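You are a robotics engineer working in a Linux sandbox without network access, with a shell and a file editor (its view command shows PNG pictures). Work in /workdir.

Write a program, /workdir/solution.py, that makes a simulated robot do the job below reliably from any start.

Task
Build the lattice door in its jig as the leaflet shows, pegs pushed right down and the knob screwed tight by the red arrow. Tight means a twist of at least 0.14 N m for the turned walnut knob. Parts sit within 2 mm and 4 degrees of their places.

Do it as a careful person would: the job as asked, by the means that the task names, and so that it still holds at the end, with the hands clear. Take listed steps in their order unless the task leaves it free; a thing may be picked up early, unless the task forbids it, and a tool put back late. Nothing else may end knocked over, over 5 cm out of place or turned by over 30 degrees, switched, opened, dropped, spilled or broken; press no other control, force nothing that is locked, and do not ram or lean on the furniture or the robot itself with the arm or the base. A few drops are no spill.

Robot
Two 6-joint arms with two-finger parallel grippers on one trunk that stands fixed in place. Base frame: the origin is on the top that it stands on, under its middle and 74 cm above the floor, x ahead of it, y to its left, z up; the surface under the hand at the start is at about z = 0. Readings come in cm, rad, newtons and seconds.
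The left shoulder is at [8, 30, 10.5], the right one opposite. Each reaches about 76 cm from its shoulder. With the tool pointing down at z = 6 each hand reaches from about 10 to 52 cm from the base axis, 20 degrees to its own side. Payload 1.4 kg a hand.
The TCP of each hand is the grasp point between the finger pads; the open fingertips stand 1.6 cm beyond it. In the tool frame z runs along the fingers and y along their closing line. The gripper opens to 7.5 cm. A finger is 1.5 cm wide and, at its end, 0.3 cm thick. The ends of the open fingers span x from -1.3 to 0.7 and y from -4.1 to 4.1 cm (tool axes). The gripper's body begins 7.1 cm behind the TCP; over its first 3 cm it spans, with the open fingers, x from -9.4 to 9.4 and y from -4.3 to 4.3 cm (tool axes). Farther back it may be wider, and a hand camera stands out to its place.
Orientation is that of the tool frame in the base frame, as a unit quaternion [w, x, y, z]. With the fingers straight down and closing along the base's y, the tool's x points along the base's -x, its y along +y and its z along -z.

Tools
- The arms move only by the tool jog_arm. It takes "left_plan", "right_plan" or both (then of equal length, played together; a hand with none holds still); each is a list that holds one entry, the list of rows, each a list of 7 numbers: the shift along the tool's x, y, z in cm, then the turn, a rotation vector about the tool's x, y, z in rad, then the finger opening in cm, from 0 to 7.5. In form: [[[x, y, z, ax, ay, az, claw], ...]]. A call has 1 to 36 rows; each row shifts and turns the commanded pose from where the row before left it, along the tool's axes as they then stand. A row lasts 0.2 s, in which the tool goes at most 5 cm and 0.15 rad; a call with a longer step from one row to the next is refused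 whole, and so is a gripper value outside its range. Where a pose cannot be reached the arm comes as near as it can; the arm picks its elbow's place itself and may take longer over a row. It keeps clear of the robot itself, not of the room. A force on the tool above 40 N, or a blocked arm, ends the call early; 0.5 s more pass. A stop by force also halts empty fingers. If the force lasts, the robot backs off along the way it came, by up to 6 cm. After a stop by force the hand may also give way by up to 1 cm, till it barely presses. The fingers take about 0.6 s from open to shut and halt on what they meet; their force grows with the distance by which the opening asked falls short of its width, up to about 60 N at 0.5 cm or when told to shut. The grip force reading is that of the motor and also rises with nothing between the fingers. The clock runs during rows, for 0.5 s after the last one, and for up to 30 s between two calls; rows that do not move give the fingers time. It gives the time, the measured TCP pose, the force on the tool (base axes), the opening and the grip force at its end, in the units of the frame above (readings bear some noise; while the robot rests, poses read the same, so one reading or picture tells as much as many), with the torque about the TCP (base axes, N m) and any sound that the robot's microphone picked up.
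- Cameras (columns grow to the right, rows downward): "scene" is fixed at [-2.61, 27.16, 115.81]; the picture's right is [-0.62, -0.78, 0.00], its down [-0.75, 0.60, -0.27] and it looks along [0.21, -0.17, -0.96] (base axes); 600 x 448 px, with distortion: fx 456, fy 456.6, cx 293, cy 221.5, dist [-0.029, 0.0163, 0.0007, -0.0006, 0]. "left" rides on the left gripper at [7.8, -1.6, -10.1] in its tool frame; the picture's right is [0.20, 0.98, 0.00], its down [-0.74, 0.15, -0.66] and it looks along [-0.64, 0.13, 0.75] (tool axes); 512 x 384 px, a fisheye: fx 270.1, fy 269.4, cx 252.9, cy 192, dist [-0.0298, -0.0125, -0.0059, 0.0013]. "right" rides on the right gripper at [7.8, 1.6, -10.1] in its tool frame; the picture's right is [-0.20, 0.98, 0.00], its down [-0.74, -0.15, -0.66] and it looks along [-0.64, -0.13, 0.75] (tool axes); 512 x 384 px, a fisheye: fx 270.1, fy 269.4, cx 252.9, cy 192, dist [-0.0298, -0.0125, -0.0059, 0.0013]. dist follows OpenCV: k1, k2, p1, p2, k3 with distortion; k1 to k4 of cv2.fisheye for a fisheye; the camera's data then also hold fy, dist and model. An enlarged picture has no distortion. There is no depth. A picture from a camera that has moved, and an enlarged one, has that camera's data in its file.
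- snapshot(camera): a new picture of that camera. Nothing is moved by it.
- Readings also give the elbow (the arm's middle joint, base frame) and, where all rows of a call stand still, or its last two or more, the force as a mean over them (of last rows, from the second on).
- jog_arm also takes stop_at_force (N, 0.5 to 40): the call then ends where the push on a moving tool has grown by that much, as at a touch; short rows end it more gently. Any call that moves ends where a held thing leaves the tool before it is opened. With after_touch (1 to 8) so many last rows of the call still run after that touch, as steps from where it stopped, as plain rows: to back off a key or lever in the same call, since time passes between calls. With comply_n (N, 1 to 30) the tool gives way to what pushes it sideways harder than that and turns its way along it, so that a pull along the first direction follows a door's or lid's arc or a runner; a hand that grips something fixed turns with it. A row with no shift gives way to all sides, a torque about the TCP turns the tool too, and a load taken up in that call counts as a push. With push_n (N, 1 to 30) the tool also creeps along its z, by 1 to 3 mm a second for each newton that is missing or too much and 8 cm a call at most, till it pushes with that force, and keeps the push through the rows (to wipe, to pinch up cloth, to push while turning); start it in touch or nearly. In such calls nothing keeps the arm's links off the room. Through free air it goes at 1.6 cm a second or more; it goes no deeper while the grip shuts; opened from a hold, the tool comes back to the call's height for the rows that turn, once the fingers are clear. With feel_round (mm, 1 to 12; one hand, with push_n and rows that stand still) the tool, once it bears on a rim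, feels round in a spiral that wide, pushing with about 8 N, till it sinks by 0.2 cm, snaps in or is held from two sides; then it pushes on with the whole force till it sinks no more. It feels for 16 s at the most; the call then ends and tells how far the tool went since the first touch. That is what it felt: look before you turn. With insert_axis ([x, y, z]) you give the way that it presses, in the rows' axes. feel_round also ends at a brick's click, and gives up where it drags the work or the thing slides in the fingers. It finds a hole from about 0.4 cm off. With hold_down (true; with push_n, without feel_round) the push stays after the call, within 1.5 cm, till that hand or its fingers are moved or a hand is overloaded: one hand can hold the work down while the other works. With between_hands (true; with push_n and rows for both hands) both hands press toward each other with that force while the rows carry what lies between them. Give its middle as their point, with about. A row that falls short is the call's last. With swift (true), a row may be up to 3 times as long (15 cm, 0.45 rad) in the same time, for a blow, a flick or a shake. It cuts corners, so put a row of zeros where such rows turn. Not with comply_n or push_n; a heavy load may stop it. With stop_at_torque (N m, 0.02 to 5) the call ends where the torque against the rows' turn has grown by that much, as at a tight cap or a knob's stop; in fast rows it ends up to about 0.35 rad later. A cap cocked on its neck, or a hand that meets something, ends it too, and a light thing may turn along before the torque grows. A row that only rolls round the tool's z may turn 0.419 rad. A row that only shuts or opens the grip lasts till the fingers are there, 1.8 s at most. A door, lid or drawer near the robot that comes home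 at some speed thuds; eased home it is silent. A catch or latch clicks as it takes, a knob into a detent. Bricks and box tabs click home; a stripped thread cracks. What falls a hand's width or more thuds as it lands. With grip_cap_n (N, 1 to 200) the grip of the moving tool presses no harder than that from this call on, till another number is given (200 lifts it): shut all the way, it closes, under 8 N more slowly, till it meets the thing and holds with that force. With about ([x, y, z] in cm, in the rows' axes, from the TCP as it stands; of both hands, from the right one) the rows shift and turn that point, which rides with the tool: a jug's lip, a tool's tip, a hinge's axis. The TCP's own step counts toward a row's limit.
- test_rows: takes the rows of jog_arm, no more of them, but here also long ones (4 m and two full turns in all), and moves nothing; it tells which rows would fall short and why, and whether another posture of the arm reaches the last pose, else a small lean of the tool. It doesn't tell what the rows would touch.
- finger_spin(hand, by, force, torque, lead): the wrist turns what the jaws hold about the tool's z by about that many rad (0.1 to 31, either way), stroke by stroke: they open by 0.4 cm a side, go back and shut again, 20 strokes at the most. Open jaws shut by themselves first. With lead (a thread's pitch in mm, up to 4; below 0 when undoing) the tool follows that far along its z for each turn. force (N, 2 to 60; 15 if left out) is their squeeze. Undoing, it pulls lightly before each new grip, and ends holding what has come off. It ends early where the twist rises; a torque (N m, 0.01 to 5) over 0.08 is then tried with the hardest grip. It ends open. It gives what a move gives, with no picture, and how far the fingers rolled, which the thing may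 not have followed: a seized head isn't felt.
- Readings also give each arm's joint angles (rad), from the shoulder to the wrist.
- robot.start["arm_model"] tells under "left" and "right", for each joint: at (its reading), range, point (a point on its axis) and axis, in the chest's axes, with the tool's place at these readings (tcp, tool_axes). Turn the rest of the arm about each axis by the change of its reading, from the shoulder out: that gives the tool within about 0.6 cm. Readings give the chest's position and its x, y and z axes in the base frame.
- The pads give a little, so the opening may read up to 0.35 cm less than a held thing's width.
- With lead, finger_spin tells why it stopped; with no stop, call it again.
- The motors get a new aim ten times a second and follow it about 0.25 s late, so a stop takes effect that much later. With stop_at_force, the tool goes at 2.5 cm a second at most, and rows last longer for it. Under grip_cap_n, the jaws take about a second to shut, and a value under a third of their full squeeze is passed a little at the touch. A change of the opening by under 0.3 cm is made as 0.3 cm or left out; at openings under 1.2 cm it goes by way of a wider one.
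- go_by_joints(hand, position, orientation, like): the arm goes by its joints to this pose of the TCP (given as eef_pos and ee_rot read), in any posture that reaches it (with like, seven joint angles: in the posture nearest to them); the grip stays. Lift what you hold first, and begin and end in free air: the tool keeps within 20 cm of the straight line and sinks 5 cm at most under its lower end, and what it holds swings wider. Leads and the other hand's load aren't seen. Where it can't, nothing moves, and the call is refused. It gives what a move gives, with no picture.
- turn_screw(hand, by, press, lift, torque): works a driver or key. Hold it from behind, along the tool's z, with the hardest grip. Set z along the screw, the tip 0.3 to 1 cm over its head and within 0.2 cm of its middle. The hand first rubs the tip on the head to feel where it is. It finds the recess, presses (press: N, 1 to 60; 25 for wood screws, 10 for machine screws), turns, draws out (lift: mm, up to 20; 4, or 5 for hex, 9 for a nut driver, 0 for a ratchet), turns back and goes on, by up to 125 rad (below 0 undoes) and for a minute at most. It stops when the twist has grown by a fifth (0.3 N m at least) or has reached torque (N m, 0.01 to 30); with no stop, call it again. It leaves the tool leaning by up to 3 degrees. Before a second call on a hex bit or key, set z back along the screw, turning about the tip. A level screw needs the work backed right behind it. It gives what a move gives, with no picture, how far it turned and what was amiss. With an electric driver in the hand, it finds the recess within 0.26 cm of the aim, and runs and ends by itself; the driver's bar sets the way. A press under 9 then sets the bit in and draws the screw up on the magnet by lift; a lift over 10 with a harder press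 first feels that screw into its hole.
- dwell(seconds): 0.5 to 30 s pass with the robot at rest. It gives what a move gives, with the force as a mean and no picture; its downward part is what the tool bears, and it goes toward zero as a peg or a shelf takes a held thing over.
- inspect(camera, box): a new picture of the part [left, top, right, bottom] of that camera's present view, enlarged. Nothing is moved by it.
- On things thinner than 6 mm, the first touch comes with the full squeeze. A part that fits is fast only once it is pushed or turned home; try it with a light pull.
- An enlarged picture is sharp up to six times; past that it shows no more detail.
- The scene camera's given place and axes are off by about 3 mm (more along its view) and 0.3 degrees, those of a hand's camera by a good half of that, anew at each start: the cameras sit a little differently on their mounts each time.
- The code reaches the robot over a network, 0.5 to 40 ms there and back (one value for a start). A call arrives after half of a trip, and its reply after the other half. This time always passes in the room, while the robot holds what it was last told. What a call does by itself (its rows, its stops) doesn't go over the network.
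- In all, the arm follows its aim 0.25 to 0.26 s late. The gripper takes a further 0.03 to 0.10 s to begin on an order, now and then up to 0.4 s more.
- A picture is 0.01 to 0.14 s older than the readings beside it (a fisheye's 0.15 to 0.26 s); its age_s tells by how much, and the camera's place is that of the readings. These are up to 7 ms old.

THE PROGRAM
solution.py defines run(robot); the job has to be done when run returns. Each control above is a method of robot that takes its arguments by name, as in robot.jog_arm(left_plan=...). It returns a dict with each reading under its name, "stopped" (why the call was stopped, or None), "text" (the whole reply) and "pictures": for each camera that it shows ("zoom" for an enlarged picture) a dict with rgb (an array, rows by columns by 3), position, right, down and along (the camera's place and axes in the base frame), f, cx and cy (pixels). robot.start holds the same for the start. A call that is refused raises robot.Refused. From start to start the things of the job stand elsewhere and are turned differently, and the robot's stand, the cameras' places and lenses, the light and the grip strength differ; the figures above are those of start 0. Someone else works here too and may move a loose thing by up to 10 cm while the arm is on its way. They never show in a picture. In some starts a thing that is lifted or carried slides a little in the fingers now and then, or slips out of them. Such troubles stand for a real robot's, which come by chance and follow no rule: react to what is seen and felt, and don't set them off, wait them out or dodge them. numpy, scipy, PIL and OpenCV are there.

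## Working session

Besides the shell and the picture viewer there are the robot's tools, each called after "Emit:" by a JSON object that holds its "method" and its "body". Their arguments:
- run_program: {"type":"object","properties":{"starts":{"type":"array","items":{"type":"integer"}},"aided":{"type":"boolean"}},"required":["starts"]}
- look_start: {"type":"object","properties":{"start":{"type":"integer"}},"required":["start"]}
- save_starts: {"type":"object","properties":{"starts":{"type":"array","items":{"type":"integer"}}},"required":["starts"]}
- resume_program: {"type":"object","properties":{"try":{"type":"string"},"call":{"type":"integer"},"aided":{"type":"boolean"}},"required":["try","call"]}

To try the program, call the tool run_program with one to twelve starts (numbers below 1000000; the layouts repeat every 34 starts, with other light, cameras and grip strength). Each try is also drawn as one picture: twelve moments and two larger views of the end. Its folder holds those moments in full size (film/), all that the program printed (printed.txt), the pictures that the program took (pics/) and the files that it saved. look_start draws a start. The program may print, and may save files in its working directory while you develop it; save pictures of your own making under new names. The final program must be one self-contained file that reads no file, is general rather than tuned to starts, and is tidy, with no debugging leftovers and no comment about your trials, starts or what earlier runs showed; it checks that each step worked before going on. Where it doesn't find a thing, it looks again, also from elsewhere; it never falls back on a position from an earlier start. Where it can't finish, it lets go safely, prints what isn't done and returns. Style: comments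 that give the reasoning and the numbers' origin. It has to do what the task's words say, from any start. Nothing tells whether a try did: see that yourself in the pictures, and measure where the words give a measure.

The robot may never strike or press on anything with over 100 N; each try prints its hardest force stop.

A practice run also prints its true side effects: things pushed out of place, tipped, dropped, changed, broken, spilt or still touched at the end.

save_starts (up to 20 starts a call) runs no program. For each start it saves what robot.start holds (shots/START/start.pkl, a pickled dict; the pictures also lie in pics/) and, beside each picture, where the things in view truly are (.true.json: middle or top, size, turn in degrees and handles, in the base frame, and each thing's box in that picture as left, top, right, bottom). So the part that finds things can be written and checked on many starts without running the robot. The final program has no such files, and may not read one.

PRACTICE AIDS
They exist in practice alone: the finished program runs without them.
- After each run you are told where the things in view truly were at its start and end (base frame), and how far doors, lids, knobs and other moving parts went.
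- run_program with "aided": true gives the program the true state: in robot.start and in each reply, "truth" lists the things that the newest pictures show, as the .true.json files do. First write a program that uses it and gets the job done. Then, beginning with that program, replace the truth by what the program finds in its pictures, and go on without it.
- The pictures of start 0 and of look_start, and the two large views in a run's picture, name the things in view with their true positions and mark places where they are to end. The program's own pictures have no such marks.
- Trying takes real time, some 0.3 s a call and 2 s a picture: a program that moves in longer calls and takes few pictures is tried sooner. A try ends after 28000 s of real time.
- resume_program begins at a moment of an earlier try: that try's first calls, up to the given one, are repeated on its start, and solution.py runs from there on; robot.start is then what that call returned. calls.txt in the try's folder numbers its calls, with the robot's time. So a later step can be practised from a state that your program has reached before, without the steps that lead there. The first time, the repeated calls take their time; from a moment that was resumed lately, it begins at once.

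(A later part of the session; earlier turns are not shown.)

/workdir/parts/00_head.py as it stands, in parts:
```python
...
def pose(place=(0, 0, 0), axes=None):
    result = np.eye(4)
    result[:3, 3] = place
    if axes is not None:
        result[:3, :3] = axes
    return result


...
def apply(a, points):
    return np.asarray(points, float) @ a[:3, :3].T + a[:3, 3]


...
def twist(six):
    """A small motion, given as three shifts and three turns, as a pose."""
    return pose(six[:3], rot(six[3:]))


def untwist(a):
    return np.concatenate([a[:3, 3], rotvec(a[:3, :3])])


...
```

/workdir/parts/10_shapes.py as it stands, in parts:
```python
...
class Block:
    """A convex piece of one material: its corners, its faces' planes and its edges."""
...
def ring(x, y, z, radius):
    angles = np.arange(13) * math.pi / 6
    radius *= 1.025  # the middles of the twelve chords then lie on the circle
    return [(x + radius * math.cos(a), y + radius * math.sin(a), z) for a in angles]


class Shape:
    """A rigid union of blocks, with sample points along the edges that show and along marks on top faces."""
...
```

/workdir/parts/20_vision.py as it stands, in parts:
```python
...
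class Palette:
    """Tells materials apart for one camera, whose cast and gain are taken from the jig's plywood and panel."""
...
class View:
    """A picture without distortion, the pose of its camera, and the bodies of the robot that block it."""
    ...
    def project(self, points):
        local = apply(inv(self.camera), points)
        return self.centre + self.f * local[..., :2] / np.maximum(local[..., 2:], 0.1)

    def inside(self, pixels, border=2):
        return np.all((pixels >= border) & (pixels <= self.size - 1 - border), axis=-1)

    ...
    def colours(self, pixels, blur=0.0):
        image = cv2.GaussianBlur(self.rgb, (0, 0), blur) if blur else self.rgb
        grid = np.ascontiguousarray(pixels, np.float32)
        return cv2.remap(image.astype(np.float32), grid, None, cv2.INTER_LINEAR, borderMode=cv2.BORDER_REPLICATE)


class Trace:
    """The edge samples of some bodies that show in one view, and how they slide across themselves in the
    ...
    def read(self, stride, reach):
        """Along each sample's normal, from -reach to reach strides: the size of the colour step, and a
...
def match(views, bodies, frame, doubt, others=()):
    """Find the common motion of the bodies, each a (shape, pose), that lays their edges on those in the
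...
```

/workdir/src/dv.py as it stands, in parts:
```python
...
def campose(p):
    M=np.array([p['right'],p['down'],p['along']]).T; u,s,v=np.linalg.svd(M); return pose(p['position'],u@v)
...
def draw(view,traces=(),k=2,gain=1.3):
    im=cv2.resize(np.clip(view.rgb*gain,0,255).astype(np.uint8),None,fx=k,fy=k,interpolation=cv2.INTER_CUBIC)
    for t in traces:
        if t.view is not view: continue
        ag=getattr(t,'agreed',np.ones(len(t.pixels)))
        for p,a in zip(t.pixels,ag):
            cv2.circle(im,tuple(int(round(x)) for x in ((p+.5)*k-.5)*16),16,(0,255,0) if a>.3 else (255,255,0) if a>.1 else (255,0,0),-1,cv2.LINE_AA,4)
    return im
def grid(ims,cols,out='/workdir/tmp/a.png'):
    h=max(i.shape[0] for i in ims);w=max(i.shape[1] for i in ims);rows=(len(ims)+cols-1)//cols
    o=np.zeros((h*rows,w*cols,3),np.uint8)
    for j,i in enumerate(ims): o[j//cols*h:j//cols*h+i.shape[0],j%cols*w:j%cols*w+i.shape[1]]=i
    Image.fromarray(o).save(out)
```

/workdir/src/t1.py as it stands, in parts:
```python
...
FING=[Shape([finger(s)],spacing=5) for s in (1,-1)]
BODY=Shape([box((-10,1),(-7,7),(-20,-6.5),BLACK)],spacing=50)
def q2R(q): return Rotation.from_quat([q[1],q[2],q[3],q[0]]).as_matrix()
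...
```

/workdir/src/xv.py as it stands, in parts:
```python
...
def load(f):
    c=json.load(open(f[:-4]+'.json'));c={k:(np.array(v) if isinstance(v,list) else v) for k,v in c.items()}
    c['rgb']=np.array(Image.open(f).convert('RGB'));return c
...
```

```bash
cd /workdir && cat > src/c2.py <<'EOF'
exec(open('/workdir/src/t1.py').read().split("if __name__")[0])
T,out=pickle.load(open('/workdir/tmp/cal.pkl','rb'))
# pick views where a corner stop is closest to the camera
C=apply(T,[[a*9.9,b*12.4,1.5] for a in(-1,1) for b in(-1,1)])
L=[]
for h,r,cmd,pic,tool,true,sc,su in out:
    cam=true@inv(tool)@campose(pic);v=View(pic,cam,None)
    for c in C:
        uv=v.project(c[None])[0]
        if v.inside(uv,60) and uv[1]<330: L.append((apply(inv(cam),c)[2],v,uv))
L.sort(key=lambda x:x[0]);ims=[]
for d,v,uv in L[:60:5]:
    u,w=uv.astype(int);im=v.rgb[max(0,w-90):w+90,max(0,u-90):u+90]
    ims.append(cv2.resize(np.clip(im*1.4,0,255).astype(np.uint8),None,fx=2,fy=2,interpolation=cv2.INTER_CUBIC))
grid(ims,4)
EOF
python3 src/c2.py; cd runs/007_start6; grep -n "inspect" calls.txt | sed -n '95,112p' | cut -c1-150; ls pics | grep png | wc -l
```

```text
187:187 175.7 s inspect
189:189 177.7 s inspect
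190:190 177.7 s inspect
192:192 179.7 s inspect
193:193 179.7 s inspect
195:195 181.7 s inspect
196:196 181.7 s inspect
198:198 183.6 s inspect
199:199 183.7 s inspect
201:201 185.7 s inspect
202:202 185.7 s inspect
206:206 193.1 s inspect
208:208 197.1 s inspect
210:210 199.2 s inspect
212:212 200.8 s inspect
214:214 203.6 s inspect
216:216 205.3 s inspect
218:218 207.9 s inspect
217
```

View /workdir/tmp/a.png

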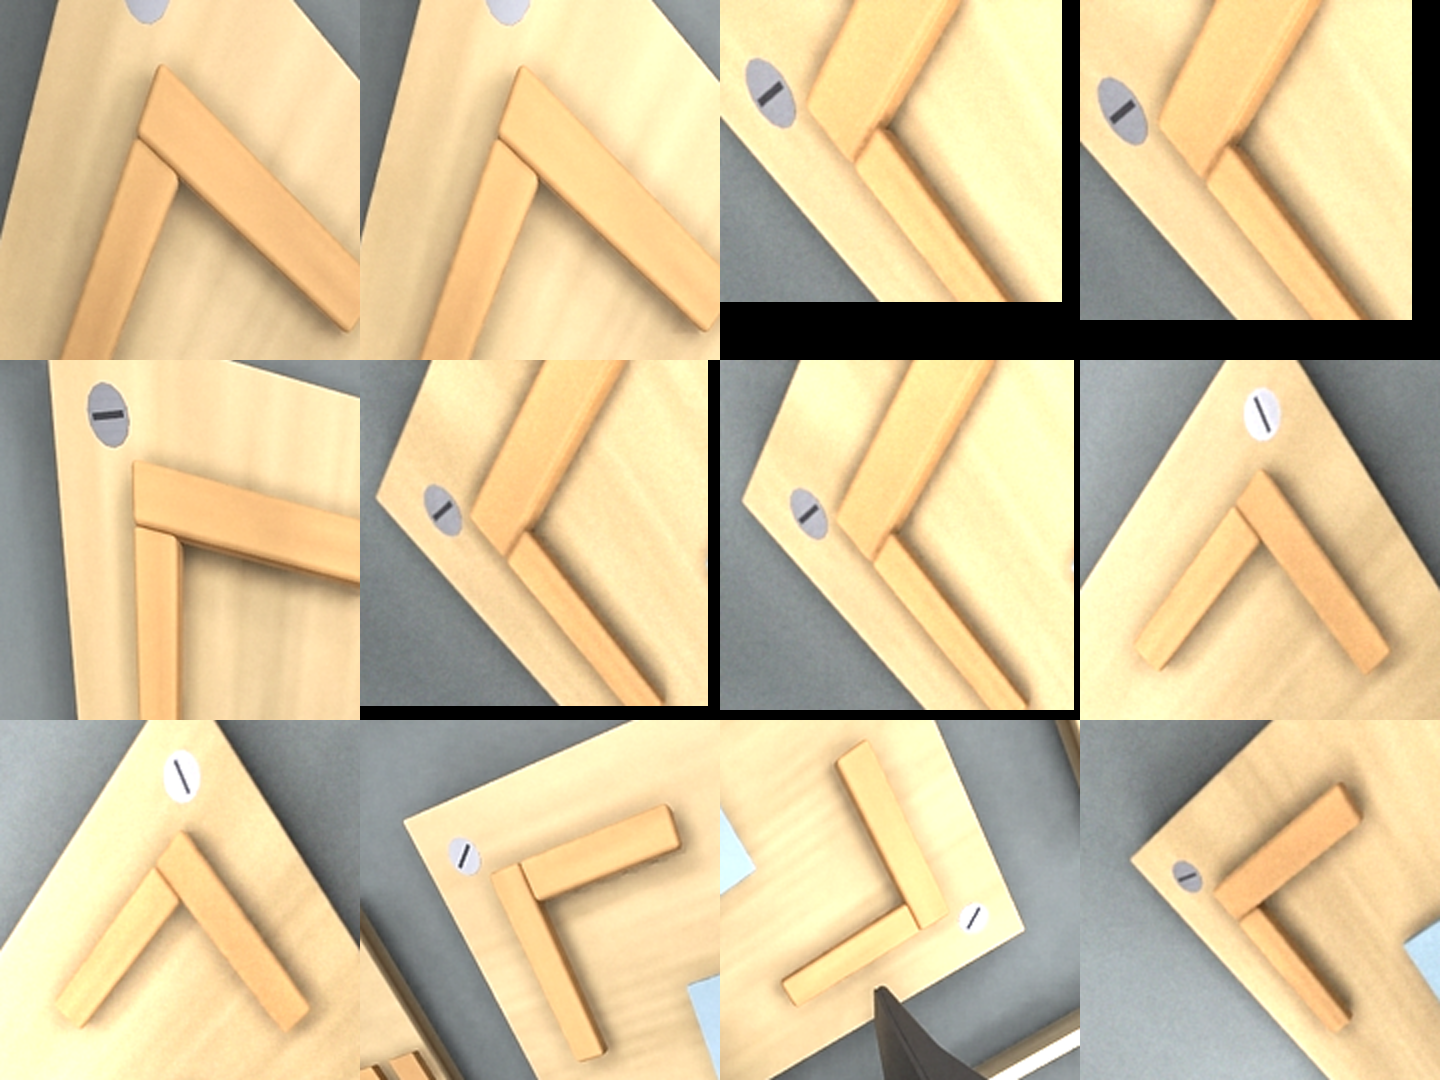

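```bash
cd /workdir && cat >> src/dv.py <<'EOF'
from scipy.spatial import cKDTree
def refine(fn,d,groups,sd,iters=4,verbose=True,doubt=(.1,.1,.1,.005,.005,.005)):
    """fn(d)-> list of shapes; groups: list of dict(views,bodies=[(shape index,pose)],frame,others). Poses are updated in place."""
    d=np.array(d,float);d0=d.copy();sd=np.broadcast_to(sd,d.shape).astype(float);n=len(d)
    for it in range(iters):
        S=fn(d);dP=[np.zeros((len(s.rows),3,n)) for s in S]
        for k in range(n):
            if sd[k]==0: continue
            e=d.copy();e[k]+=2e-4
            for s,t,o in zip(S,fn(e),dP):
                dist,i=cKDTree(t.rows[:,:3]).query(s.rows[:,:3]);v=(t.rows[i,:3]-s.rows[:,:3])/2e-4
                v[dist>2e-3]=0;o[:,:,k]=v
        A=np.diag(1/np.maximum(sd,1e-6)**2);b=A@(d0-d);sc=[];rs=[]
        for g in groups:
            f=match(g['views'],[(S[i],T) for i,T in g['bodies']],g['frame'],g.get('doubt',doubt),g.get('others',()))
            g['fit']=f
            if not f.traces: continue
            g['bodies']=[(i,f.motion@T) for i,T in g['bodies']];sc.append(f.score)
            Js,ws,ms=[],[],[]
            F=f.motion@g['frame'];g['frame']=F
            for t in f.traces:
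                D=np.zeros((len(t.row),n))
                for j,(i,T) in enumerate(g['bodies']):
                    m=t.body==j;push=t.slide[m,:3]@F[:3,:3].T@T[:3,:3]
                    D[m]=np.einsum('ij,ijk->ik',push,dP[i][t.row[m]])
                Js.append(np.hstack([t.slide,D]));ws.append(t.weight*np.maximum(t.agreed,.5*t.response.max(1)/(1+t.miss**2)));ms.append(t.miss)
            J=np.vstack(Js);w=np.concatenate(ws)/.16;m=np.concatenate(ms);rs.append(np.sqrt(np.sum(w*m*m)/np.sum(w)))
            H=J.T@(w[:,None]*J);gr=J.T@(w*m);H[:6,:6]+=np.diag(1/np.square(g.get('doubt',doubt)))*.1
            K=H[6:,:6]@np.linalg.inv(H[:6,:6]);A+=H[6:,6:]-K@H[:6,6:];b+=gr[6:]-K@gr[:6]
        d=d+np.linalg.solve(A,b)
        if verbose: print(it,'score %.3f rms %.2f'%(np.mean(sc),np.mean(rs)),d)
    print('sd',np.sqrt(np.diag(np.linalg.inv(A))))
    return d
EOF
cat > src/c3.py <<'EOF'
exec(open('/workdir/src/t1.py').read().split("if __name__")[0])
T,out=pickle.load(open('/workdir/tmp/cal.pkl','rb'))
def jig(d):
    H,bh,sh,bx,by,sx,sy,sw,slx,sly,ax,ay,t0,t1,t2,kx,ky,kr=d
    blocks=[box((-ax,ax),(-ay,ay),(1.2-H,1.2),PLY),box((-bx,bx),(-by,by),(1.2,1.2+bh),BLUE)]
    for a in (-1,1):
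        for b in (-1,1):
            blocks+=[box((a*(sx-slx),a*(sx+sw)),(b*sy,b*(sy+sw)),(1.2,1.2+sh),BEECH),box((a*sx,a*(sx+sw)),(b*(sy-sly),b*sy),(1.2,1.2+sh),BEECH)]
    return [Shape(blocks,[[(-t0,0,1.2),(-t1,t2,1.2),(-t1,-t2,1.2),(-t0,0,1.2)]]+[ring(a*kx,b*ky,1.2,kr) for a in (-1,1) for b in (-1,1)],spacing=0.53)]
pal=Palette();G=[];pl=[];bl_=[]
for h,r,cmd,pic,tool,true,sc,su in out[::2]:
    bl=[(FING[0],true@pose([0,3.75,0]),.3),(FING[1],true@pose([0,-3.75,0]),.3),(BODY,true,.2)]
    v=View(pic,true@inv(tool)@campose(pic),pal,bl);G.append(dict(views=[v],bodies=[(0,T)],frame=T))
d=refine(jig,[1.2,.35,.6,6.95,9.45,9.95,12.45,.85,4,4,12.5,15,10.3,12.1,1.2,11.5,14,.45],G,[.3]*11+[0]+[.3]*6,iters=8)
grid([draw(g['views'][0],g['fit'].traces,1,1) for g in G[::9][:6]],3)
EOF
python3 src/c3.py
```

```text
0 score 0.434 rms 0.32 [ 1.204  0.385  0.555  6.938  9.441  9.94  12.443  0.85   3.993  3.995 12.498 15.    10.298 12.109  1.208 11.461 13.968  0.427]
1 score 0.448 rms 0.25 [ 1.21   0.39   0.544  6.936  9.44   9.936 12.439  0.853  3.988  3.99  12.498 15.    10.299 12.11   1.209 11.421 13.929  0.399]
2 score 0.453 rms 0.22 [ 1.221  0.39   0.541  6.936  9.44   9.935 12.437  0.855  3.987  3.988 12.498 15.    10.299 12.11   1.209 11.413 13.921  0.398]
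3 score 0.452 rms 0.22 [ 1.212  0.39   0.541  6.936  9.44   9.934 12.436  0.856  3.987  3.986 12.498 15.    10.3   12.111  1.209 11.411 13.919  0.398]
4 score 0.451 rms 0.22 [ 1.209  0.39   0.54   6.936  9.441  9.934 12.436  0.856  3.988  3.985 12.499 15.    10.3   12.111  1.209 11.411 13.919  0.398]
5 score 0.451 rms 0.22 [ 1.209  0.39   0.54   6.936  9.441  9.934 12.435  0.856  3.988  3.985 12.499 15.    10.3   12.111  1.209 11.411 13.919  0.398]
6 score 0.451 rms 0.22 [ 1.209  0.39   0.54   6.936  9.441  9.934 12.435  0.856  3.987  3.985 12.499 15.    10.3   12.111  1.209 11.411 13.919  0.398]
7 score 0.451 rms 0.22 [ 1.209  0.39   0.54   6.936  9.441  9.934 12.435  0.856  3.988  3.985 12.499 15.    10.3   12.111  1.209 11.411 13.919  0.398]
sd [0.017 0.002 0.002 0.001 0.001 0.001 0.001 0.001 0.002 0.002 0.001 0.    0.004 0.002 0.003 0.002 0.002 0.001]
```

View /workdir/tmp/a.png

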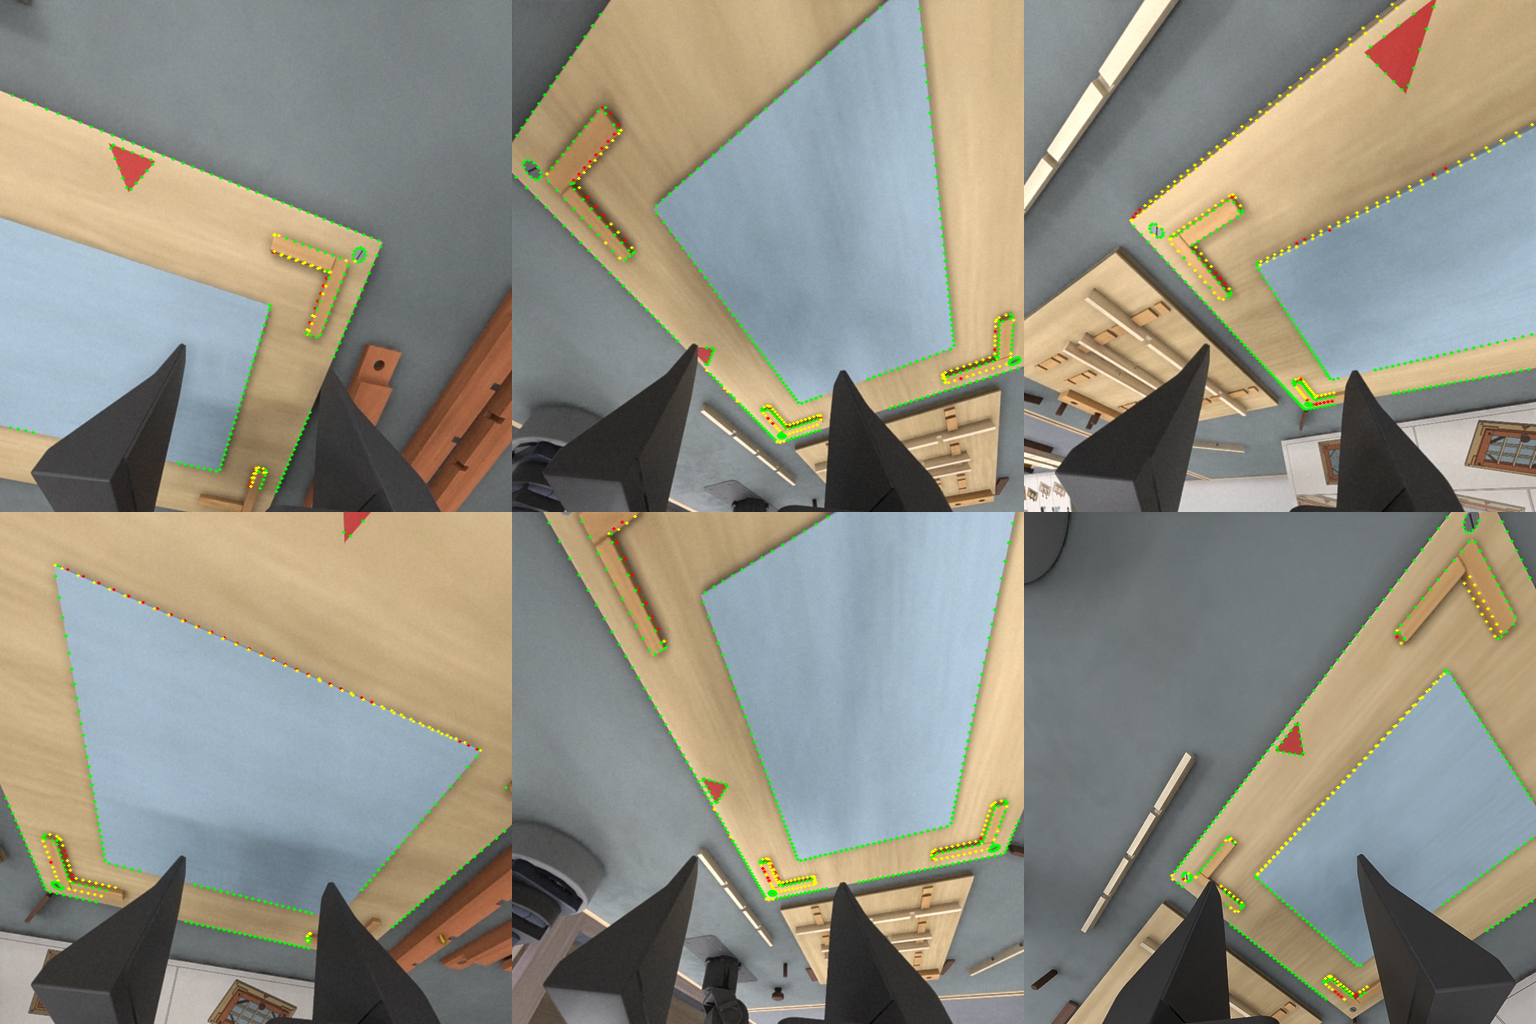

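```bash
cd /workdir && cat > src/c4.py <<'EOF'
exec(open('/workdir/src/t1.py').read().split("if __name__")[0])
log=pickle.load(open('/workdir/runs/007_start6/log.pkl','rb'))
D=[]
for i,(tag,h,p,R,r) in enumerate(log):
    if tag in('jog','go'): last=r;cp=p
    if tag=='zoom' and r['pictures']['zoom']['rgb'].shape[1]==512 and abs(cp[0]-30)<1e-6 and abs(abs(cp[1])-25)<1e-6:
        pic=r['pictures']['zoom'];tool=pose(last[h+'_eef_pos'],q2R(last[h+'_ee_rot']))
        D.append((h,last[h+'_width'],pic,inv(tool)@campose(pic)));print(h,last[h+'_width'],pic['f'],pic['cx'],pic['cy'],untwist(D[-1][3]))
pickle.dump(D,open('/workdir/tmp/fing.pkl','wb'))
grid([(255*(D[i][2]['rgb']/255)**.6).astype(np.uint8) for i in (1,2,4,10,13,16)],3)
EOF
python3 src/c4.py
```

```text
left 7.49 474.4 255.6 312.0 [  7.647  -1.615 -10.106  -0.601  -0.488   1.304]
left 7.49 142.6 246.5 245.3 [  7.657  -1.615 -10.106  -0.601  -0.488   1.304]
left 5.02 474.4 255.6 312.0 [  7.69   -1.6   -10.113  -0.599  -0.488   1.305]
left 5.02 142.6 246.5 245.3 [  7.69   -1.6   -10.113  -0.599  -0.488   1.305]
left 3.0 474.4 255.6 312.0 [  7.697  -1.605 -10.103  -0.6    -0.487   1.304]
left 3.0 142.6 246.5 245.3 [  7.697  -1.605 -10.103  -0.6    -0.487   1.304]
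left 1.49 474.4 255.6 312.0 [  7.697  -1.605 -10.103  -0.6    -0.488   1.304]
left 1.49 142.6 246.5 245.3 [  7.697  -1.605 -10.103  -0.6    -0.488   1.304]
left 0.59 474.4 255.6 312.0 [  7.687  -1.605 -10.103  -0.6    -0.488   1.305]
left 0.59 142.6 246.5 245.3 [  7.687  -1.605 -10.103  -0.6    -0.488   1.305]
left 0.0 474.4 255.6 312.0 [  7.687  -1.595 -10.103  -0.6    -0.488   1.305]
left 0.0 142.6 246.5 245.3 [  7.687  -1.595 -10.103  -0.6    -0.488   1.305]
right 7.49 474.4 255.6 312.0 [  7.77    1.596 -10.096  -0.515  -0.632   1.692]
right 7.49 142.6 246.5 245.3 [  7.77    1.596 -10.096  -0.515  -0.632   1.692]
right 5.02 474.4 255.6 312.0 [  7.753   1.584 -10.077  -0.515  -0.631   1.69 ]
right 5.02 142.6 246.5 245.3 [  7.753   1.584 -10.077  -0.515  -0.631   1.69 ]
right 3.0 474.4 255.6 312.0 [  7.773   1.574 -10.109  -0.518  -0.631   1.691]
right 3.0 142.6 246.5 245.3 [  7.773   1.574 -10.109  -0.518  -0.631   1.691]
right 1.49 474.4 255.6 312.0 [  7.763   1.604 -10.132  -0.516  -0.63    1.691]
right 1.49 142.6 246.5 245.3 [  7.763   1.604 -10.132  -0.516  -0.63    1.691]
right 0.59 474.4 255.6 312.0 [  7.773   1.604 -10.122  -0.516  -0.631   1.691]
right 0.59 142.6 246.5 245.3 [  7.773   1.594 -10.122  -0.516  -0.631   1.691]
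right 0.0 474.4 255.6 312.0 [  7.77    1.6   -10.112  -0.516  -0.631   1.692]
right 0.0 142.6 246.5 245.3 [  7.77    1.6   -10.112  -0.516  -0.631   1.692]
```

View /workdir/tmp/a.png

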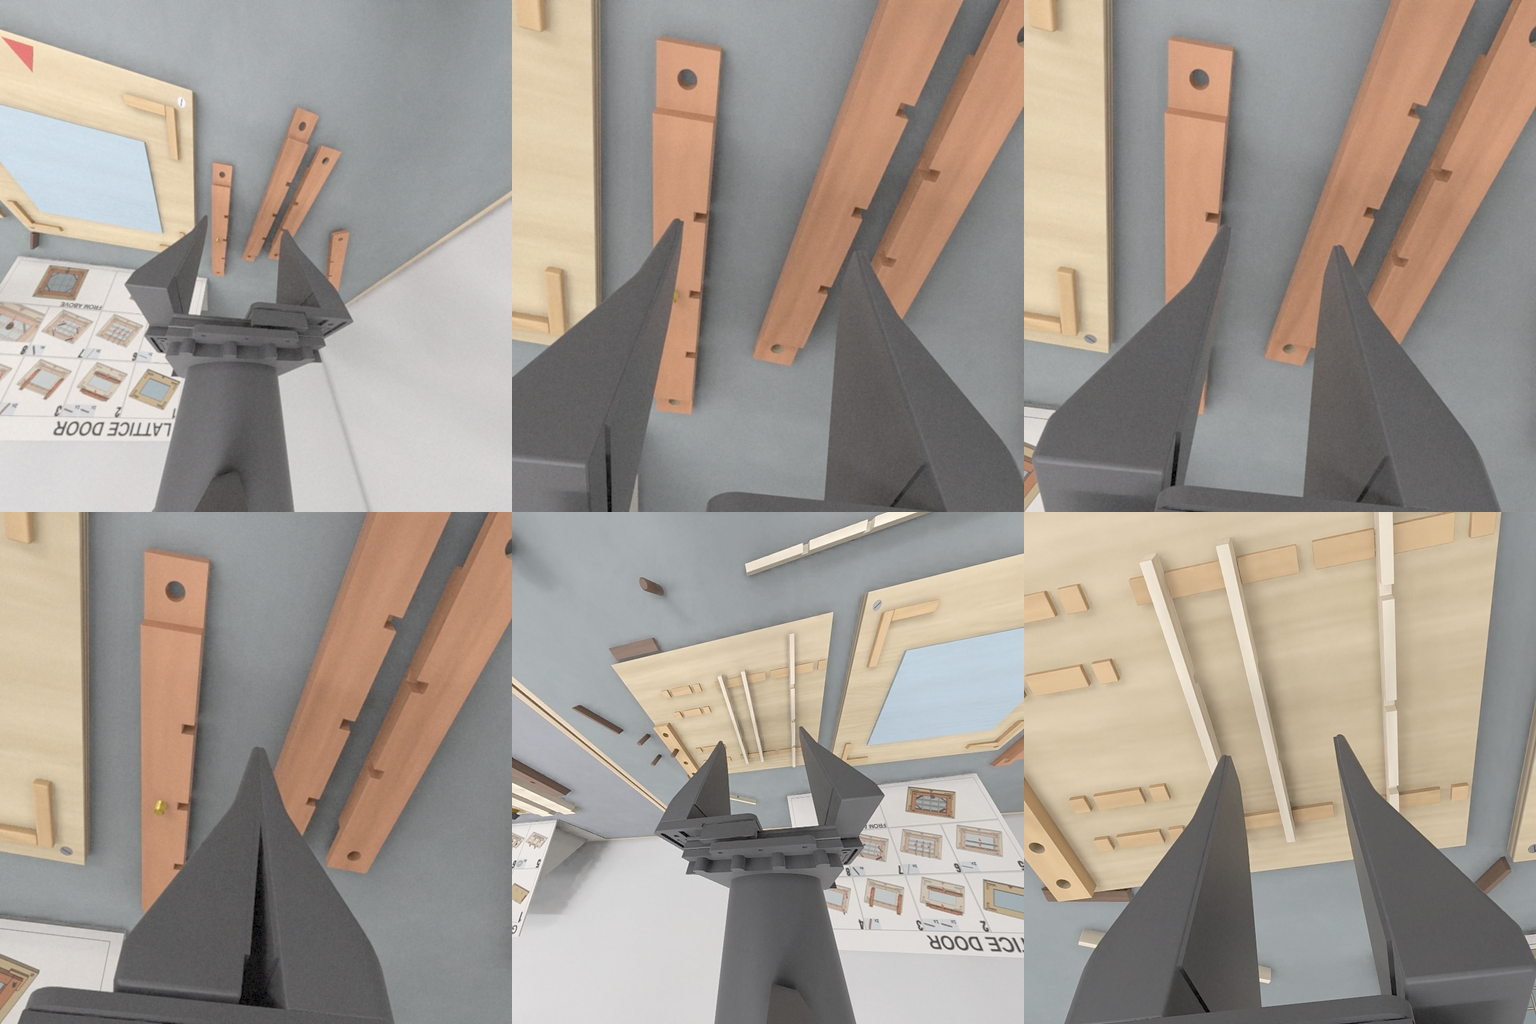

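```bash
cd /workdir && cat > src/c5.py <<'EOF'
exec(open('/workdir/src/t1.py').read().split("if __name__")[0])
D=pickle.load(open('/workdir/tmp/fing.pkl','rb'))
print(D[0][2]['right'],D[0][2]['position'])
def fing(d):
    z0,b0,f0,p0,t0, z1,b1,f1,p1,t1, z2,b2,f2,p2,t2=d
    S=[(z0,b0,f0,p0,t0),(z1,b1,f1,p1,t1),(z2,b2,f2,p2,t2)]
    out=[]
    for s in (1,-1):
        bl=[Block([(x,s*y,z) for z,b,f,p,t in S[k:k+2] for x in (b,f) for y in (p,t)],BLACK) for k in (0,1)]
        sh=Shape(bl,spacing=.21);out.append(sh)
    return out
pal=Palette();G=[]
CUT=Shape([box((-20,3),(-9,9),(-9,-4.3),BLACK)],spacing=50)
for H in ('left','right'):
    V=[];B=[]
    for h,w,pic,m in D:
        if h!=H or pic['f']<400: continue
        # far apart copies so that all openings share one camera motion
        v=View(pic,m,pal);v.w=w;V.append(v)
    G.append(V)
# custom: per view bodies differ -> emulate by one group per view, tie mounts by iterating
d=np.array([1.6,-.55,.7,0,.3, -1.15,-3,.7,.12,.8, -4.5,-6.4,.7,.28,2.1]);sd=np.array([0,.3,0,.05,.1, .3,.5,.1,.1,.2, 0,.8,.2,.2,.5]);d0=d.copy()
M=[np.eye(4),np.eye(4)];n=len(d)
for it in range(14):
    S=fing(d);dP=[np.zeros((len(s.rows),3,n)) for s in S]
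    for k in range(n):
        e=d.copy();e[k]+=2e-4
        for s,t,o in zip(S,fing(e),dP):
            dist,i=cKDTree(t.rows[:,:3]).query(s.rows[:,:3]);v=(t.rows[i,:3]-s.rows[:,:3])/2e-4;v[dist>2e-3]=0;o[:,:,k]=v
    A=np.zeros((n+12,n+12));b=np.zeros(n+12);TR=[];rs=[]
    for a,V in enumerate(G):
        for v in V:
            bodies=[(S[0],M[a]@pose([0,v.w/2,0])),(S[1],M[a]@pose([0,-v.w/2,0]))]
            t=Trace(v,bodies,M[a],[(CUT,M[a],0)]);t.read(1,12)
            wd=max(1,6-it*.6);st=t.step;l,h,r=st[:,:-2],st[:,1:-1],st[:,2:]
            cr=np.arange(-11,12)+.5*(l-r)/np.minimum(l-2*h+r,-1e-6);sg=np.where((h>=l)&(h>r),h/60,0).clip(0,1)**2*t.outline[:,None]
            pull=sg*np.exp(-.5*(cr/wd)**2);k=pull.argmax(1);e=np.arange(len(k));m=cr[e,k];w=pull[e,k]*t.weight/.25;t.agreed=pull[e,k];TR.append(t)
            J=np.zeros((len(m),n+12));J[:,n+6*a:n+6*a+6]=t.slide
            for j in (0,1):
                mm=t.body==j;J[mm,:n]=np.einsum('ij,ijk->ik',t.slide[mm,:3],dP[j][t.row[mm]])
            A+=J.T@(w[:,None]*J);b+=J.T@(w*m);rs.append(np.sqrt((w*m*m).sum()/w.sum()))
    P=1/np.maximum(np.r_[sd,[.15]*3,[.003]*3,[.15]*3,[.003]*3],1e-5)**2
    x=np.linalg.solve(A+np.diag(P),b+P*np.r_[d0-d,-untwist(M[0]),-untwist(M[1])])
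    d=d+x[:n];M=[M[0]@twist(x[n:n+6]),M[1]@twist(x[n+6:])]
    print(it,np.mean(rs).round(2),d,untwist(M[0]),untwist(M[1]))
grid([draw(G[a][i],TR,1,1.5) for a in (0,1) for i in (0,3,5)],3)
EOF
python3 src/c5.py
```

```text
[-0.201  0.98   0.005] [22.51 23.32 22.  ]
0 4.21 [ 1.6   -0.432  0.7   -0.026  0.255 -1.061 -3.048  0.679  0.04   0.776 -4.5   -6.4    0.629  0.376  2.322] [-0.1   -0.036 -0.045  0.002  0.009 -0.001] [ 0.065  0.14  -0.122 -0.008 -0.004 -0.014]
1 1.67 [ 1.6   -0.403  0.7   -0.021  0.263 -1.168 -3.066  0.746  0.043  0.727 -4.5   -6.4    0.654 -0.015  2.171] [-0.12  -0.041  0.007 -0.003  0.001 -0.003] [ 0.034  0.179 -0.036  0.003 -0.     0.005]
2 1.28 [ 1.6   -0.38   0.7   -0.02   0.266 -1.166 -3.262  0.755  0.062  0.718 -4.5   -6.4    0.684  0.459  2.153] [-0.122 -0.039  0.008 -0.002  0.001 -0.001] [ 0.029  0.183 -0.022  0.005 -0.     0.009]
3 1.16 [ 1.6   -0.378  0.7   -0.017  0.269 -1.15  -3.284  0.759  0.059  0.713 -4.5   -6.4    0.782  0.411  1.996] [-0.126 -0.037  0.011 -0.002  0.001 -0.001] [ 0.021  0.184 -0.007  0.006 -0.001  0.009]
4 1.1 [ 1.6   -0.387  0.7   -0.014  0.27  -1.127 -3.287  0.754  0.058  0.712 -4.5   -6.4    0.803  0.446  1.945] [-0.126 -0.036  0.005 -0.003  0.002 -0.001] [ 0.017  0.183  0.001  0.005 -0.001  0.009]
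5 1.01 [ 1.6   -0.409  0.7   -0.011  0.273 -1.128 -3.236  0.747  0.057  0.717 -4.5   -6.4    0.918  0.464  1.906] [-0.125 -0.035  0.002 -0.003  0.001 -0.001] [ 0.013  0.182  0.01   0.005 -0.002  0.01 ]
6 0.96 [ 1.6   -0.411  0.7   -0.009  0.276 -1.097 -3.198  0.732  0.056  0.723 -4.5   -6.4    0.822  0.458  1.93 ] [-0.131 -0.033  0.01  -0.003  0.001 -0.001] [ 0.008  0.181  0.019  0.005 -0.002  0.01 ]
7 0.89 [ 1.6   -0.406  0.7   -0.007  0.282 -1.062 -3.163  0.698  0.055  0.743 -4.5   -6.4    0.857  0.471  1.937] [-0.14  -0.028  0.024 -0.001  0.001 -0.001] [-0.001  0.177  0.032  0.004 -0.002  0.01 ]
8 0.68 [ 1.6   -0.399  0.7   -0.005  0.287 -1.026 -3.157  0.661  0.061  0.767 -4.5   -6.4    0.842  0.489  1.984] [-0.145 -0.021  0.033  0.002  0.     0.001] [-0.008  0.172  0.041  0.001 -0.001  0.009]
9 0.52 [ 1.6   -0.396  0.7   -0.005  0.288 -1.025 -3.166  0.656  0.064  0.772 -4.5   -6.4    0.8    0.49   2.05 ] [-0.146 -0.019  0.036  0.003 -0.     0.002] [-0.009  0.17   0.042  0.001 -0.001  0.009]
10 0.51 [ 1.6   -0.394  0.7   -0.005  0.288 -1.009 -3.16   0.656  0.064  0.769 -4.5   -6.4    0.783  0.475  1.978] [-0.147 -0.019  0.036  0.003 -0.     0.002] [-0.01   0.17   0.044  0.001 -0.001  0.009]
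11 0.51 [ 1.6   -0.394  0.7   -0.005  0.289 -1.022 -3.174  0.656  0.064  0.772 -4.5   -6.4    0.799  0.494  2.033] [-0.147 -0.018  0.037  0.003 -0.     0.002] [-0.01   0.17   0.044  0.001 -0.001  0.009]
12 0.51 [ 1.6   -0.394  0.7   -0.005  0.289 -1.006 -3.158  0.656  0.063  0.769 -4.5   -6.4    0.781  0.476  1.973] [-0.147 -0.018  0.036  0.003 -0.     0.002] [-0.01   0.17   0.044  0.001 -0.001  0.009]
13 0.51 [ 1.6   -0.394  0.7   -0.005  0.289 -1.02  -3.173  0.655  0.064  0.772 -4.5   -6.4    0.797  0.492  2.032] [-0.147 -0.018  0.036  0.003 -0.     0.002] [-0.01   0.17   0.044  0.    -0.001  0.009]
```

View /workdir/tmp/a.png

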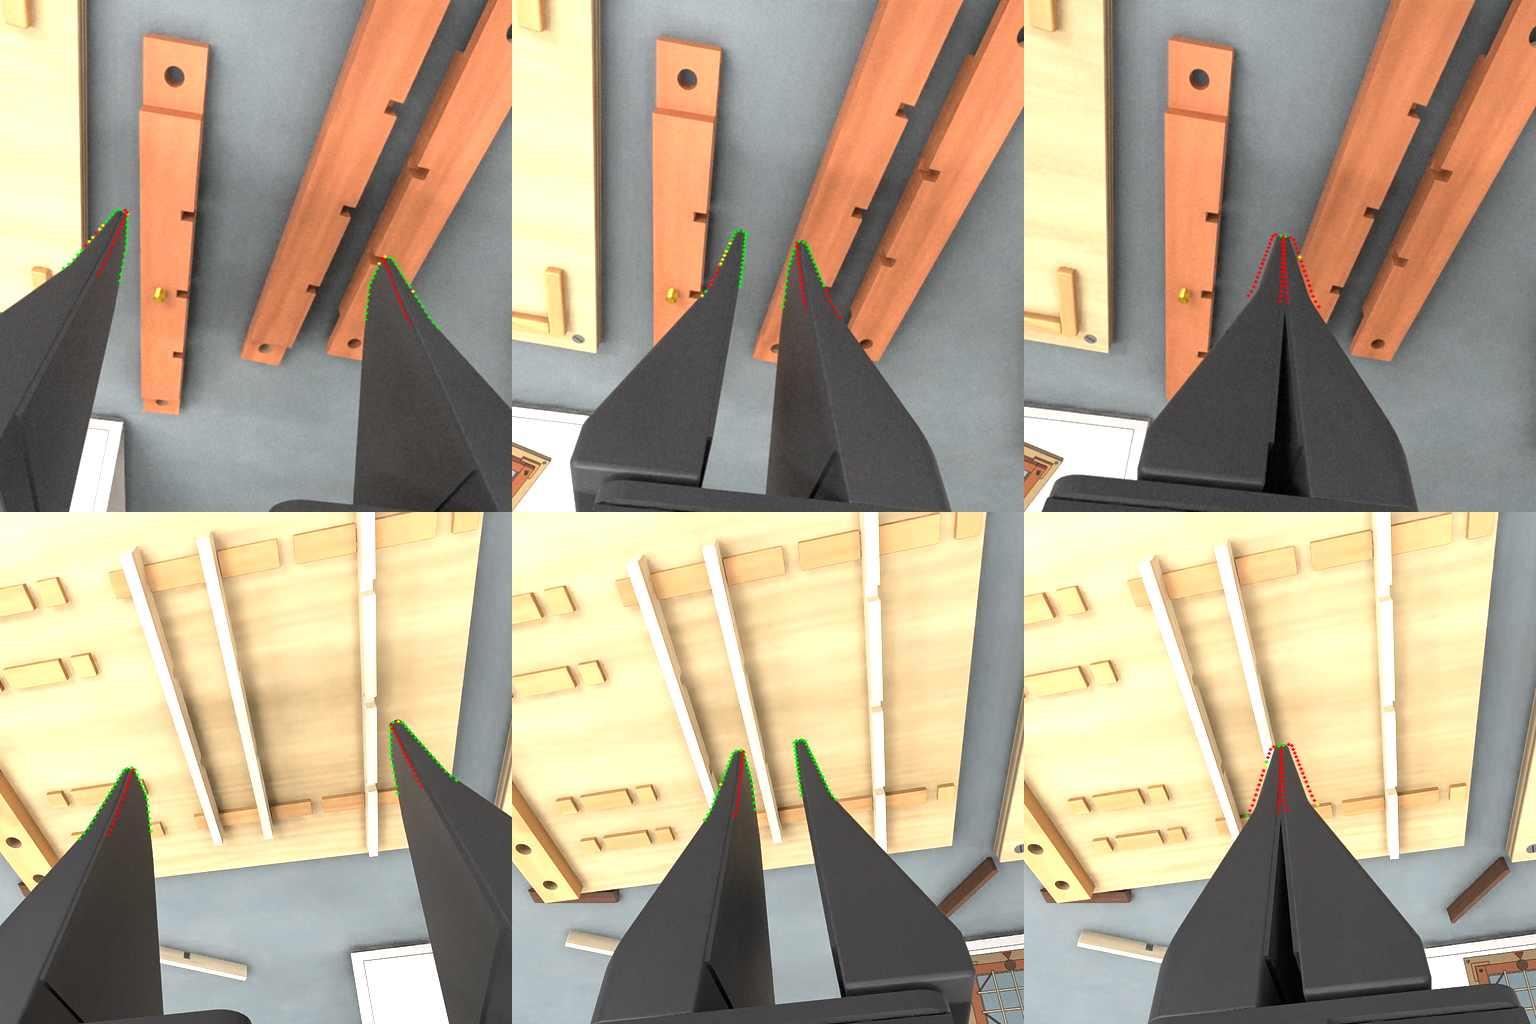

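```bash
cd /workdir && cat > src/c6.py <<'EOF'
exec(open('/workdir/src/t1.py').read().split("if __name__")[0])
log=pickle.load(open('/workdir/runs/007_start6/log.pkl','rb'))
ims=[]
for i,(tag,h,p,R,r) in enumerate(log):
    if tag in('jog','go'): last=r;cp=p
    if tag=='zoom' and r['pictures']['zoom']['rgb'].shape[1]==600 and cp[2]==40 and r['pictures']['zoom']['f']<2000:
        pic=r['pictures']['zoom'];tool=pose(last[h+'_eef_pos'],q2R(last[h+'_ee_rot']))
        v=View(pic,inv(tool)@campose(pic),None);print(v.camera[:3,3],last[h+'_width'])
        ax=0 if abs(v.camera[1,3])>abs(v.camera[0,3]) else 1
        res=.05;A,Zs=np.meshgrid(np.arange(-14,14,res),np.arange(-26,4,res));P=np.zeros(A.shape+(3,));P[...,ax]=A;P[...,2]=Zs
        if ax==1: P[...,0]=-4
        im=(255*(v.colours(v.project(P))/255)**.6).astype(np.uint8)
        for g in range(-14,14,2): im[::6,int((g+14)/res)]=(255,0,0);cv2.putText(im,str(g),(int((g+14)/res),12),0,.4,(255,255,0))
        for g in range(-26,4,2): im[int((g+26)/res),::6]=(255,0,0);cv2.putText(im,str(g),(0,int((g+26)/res)),0,.4,(255,255,0))
        ims.append(im)
grid(ims[:6],3)
EOF
python3 src/c6.py
```

```text
[-85.066  -0.118  -0.289] 7.46
[-84.938   0.033   0.266] 1.02
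[ -0.012 -84.891   0.155] 7.49
[ -0.043 -84.886   0.288] 1.06
[-0.201 85.033 -0.306] 7.49
[-0.191 85.031 -0.304] 1.02
```

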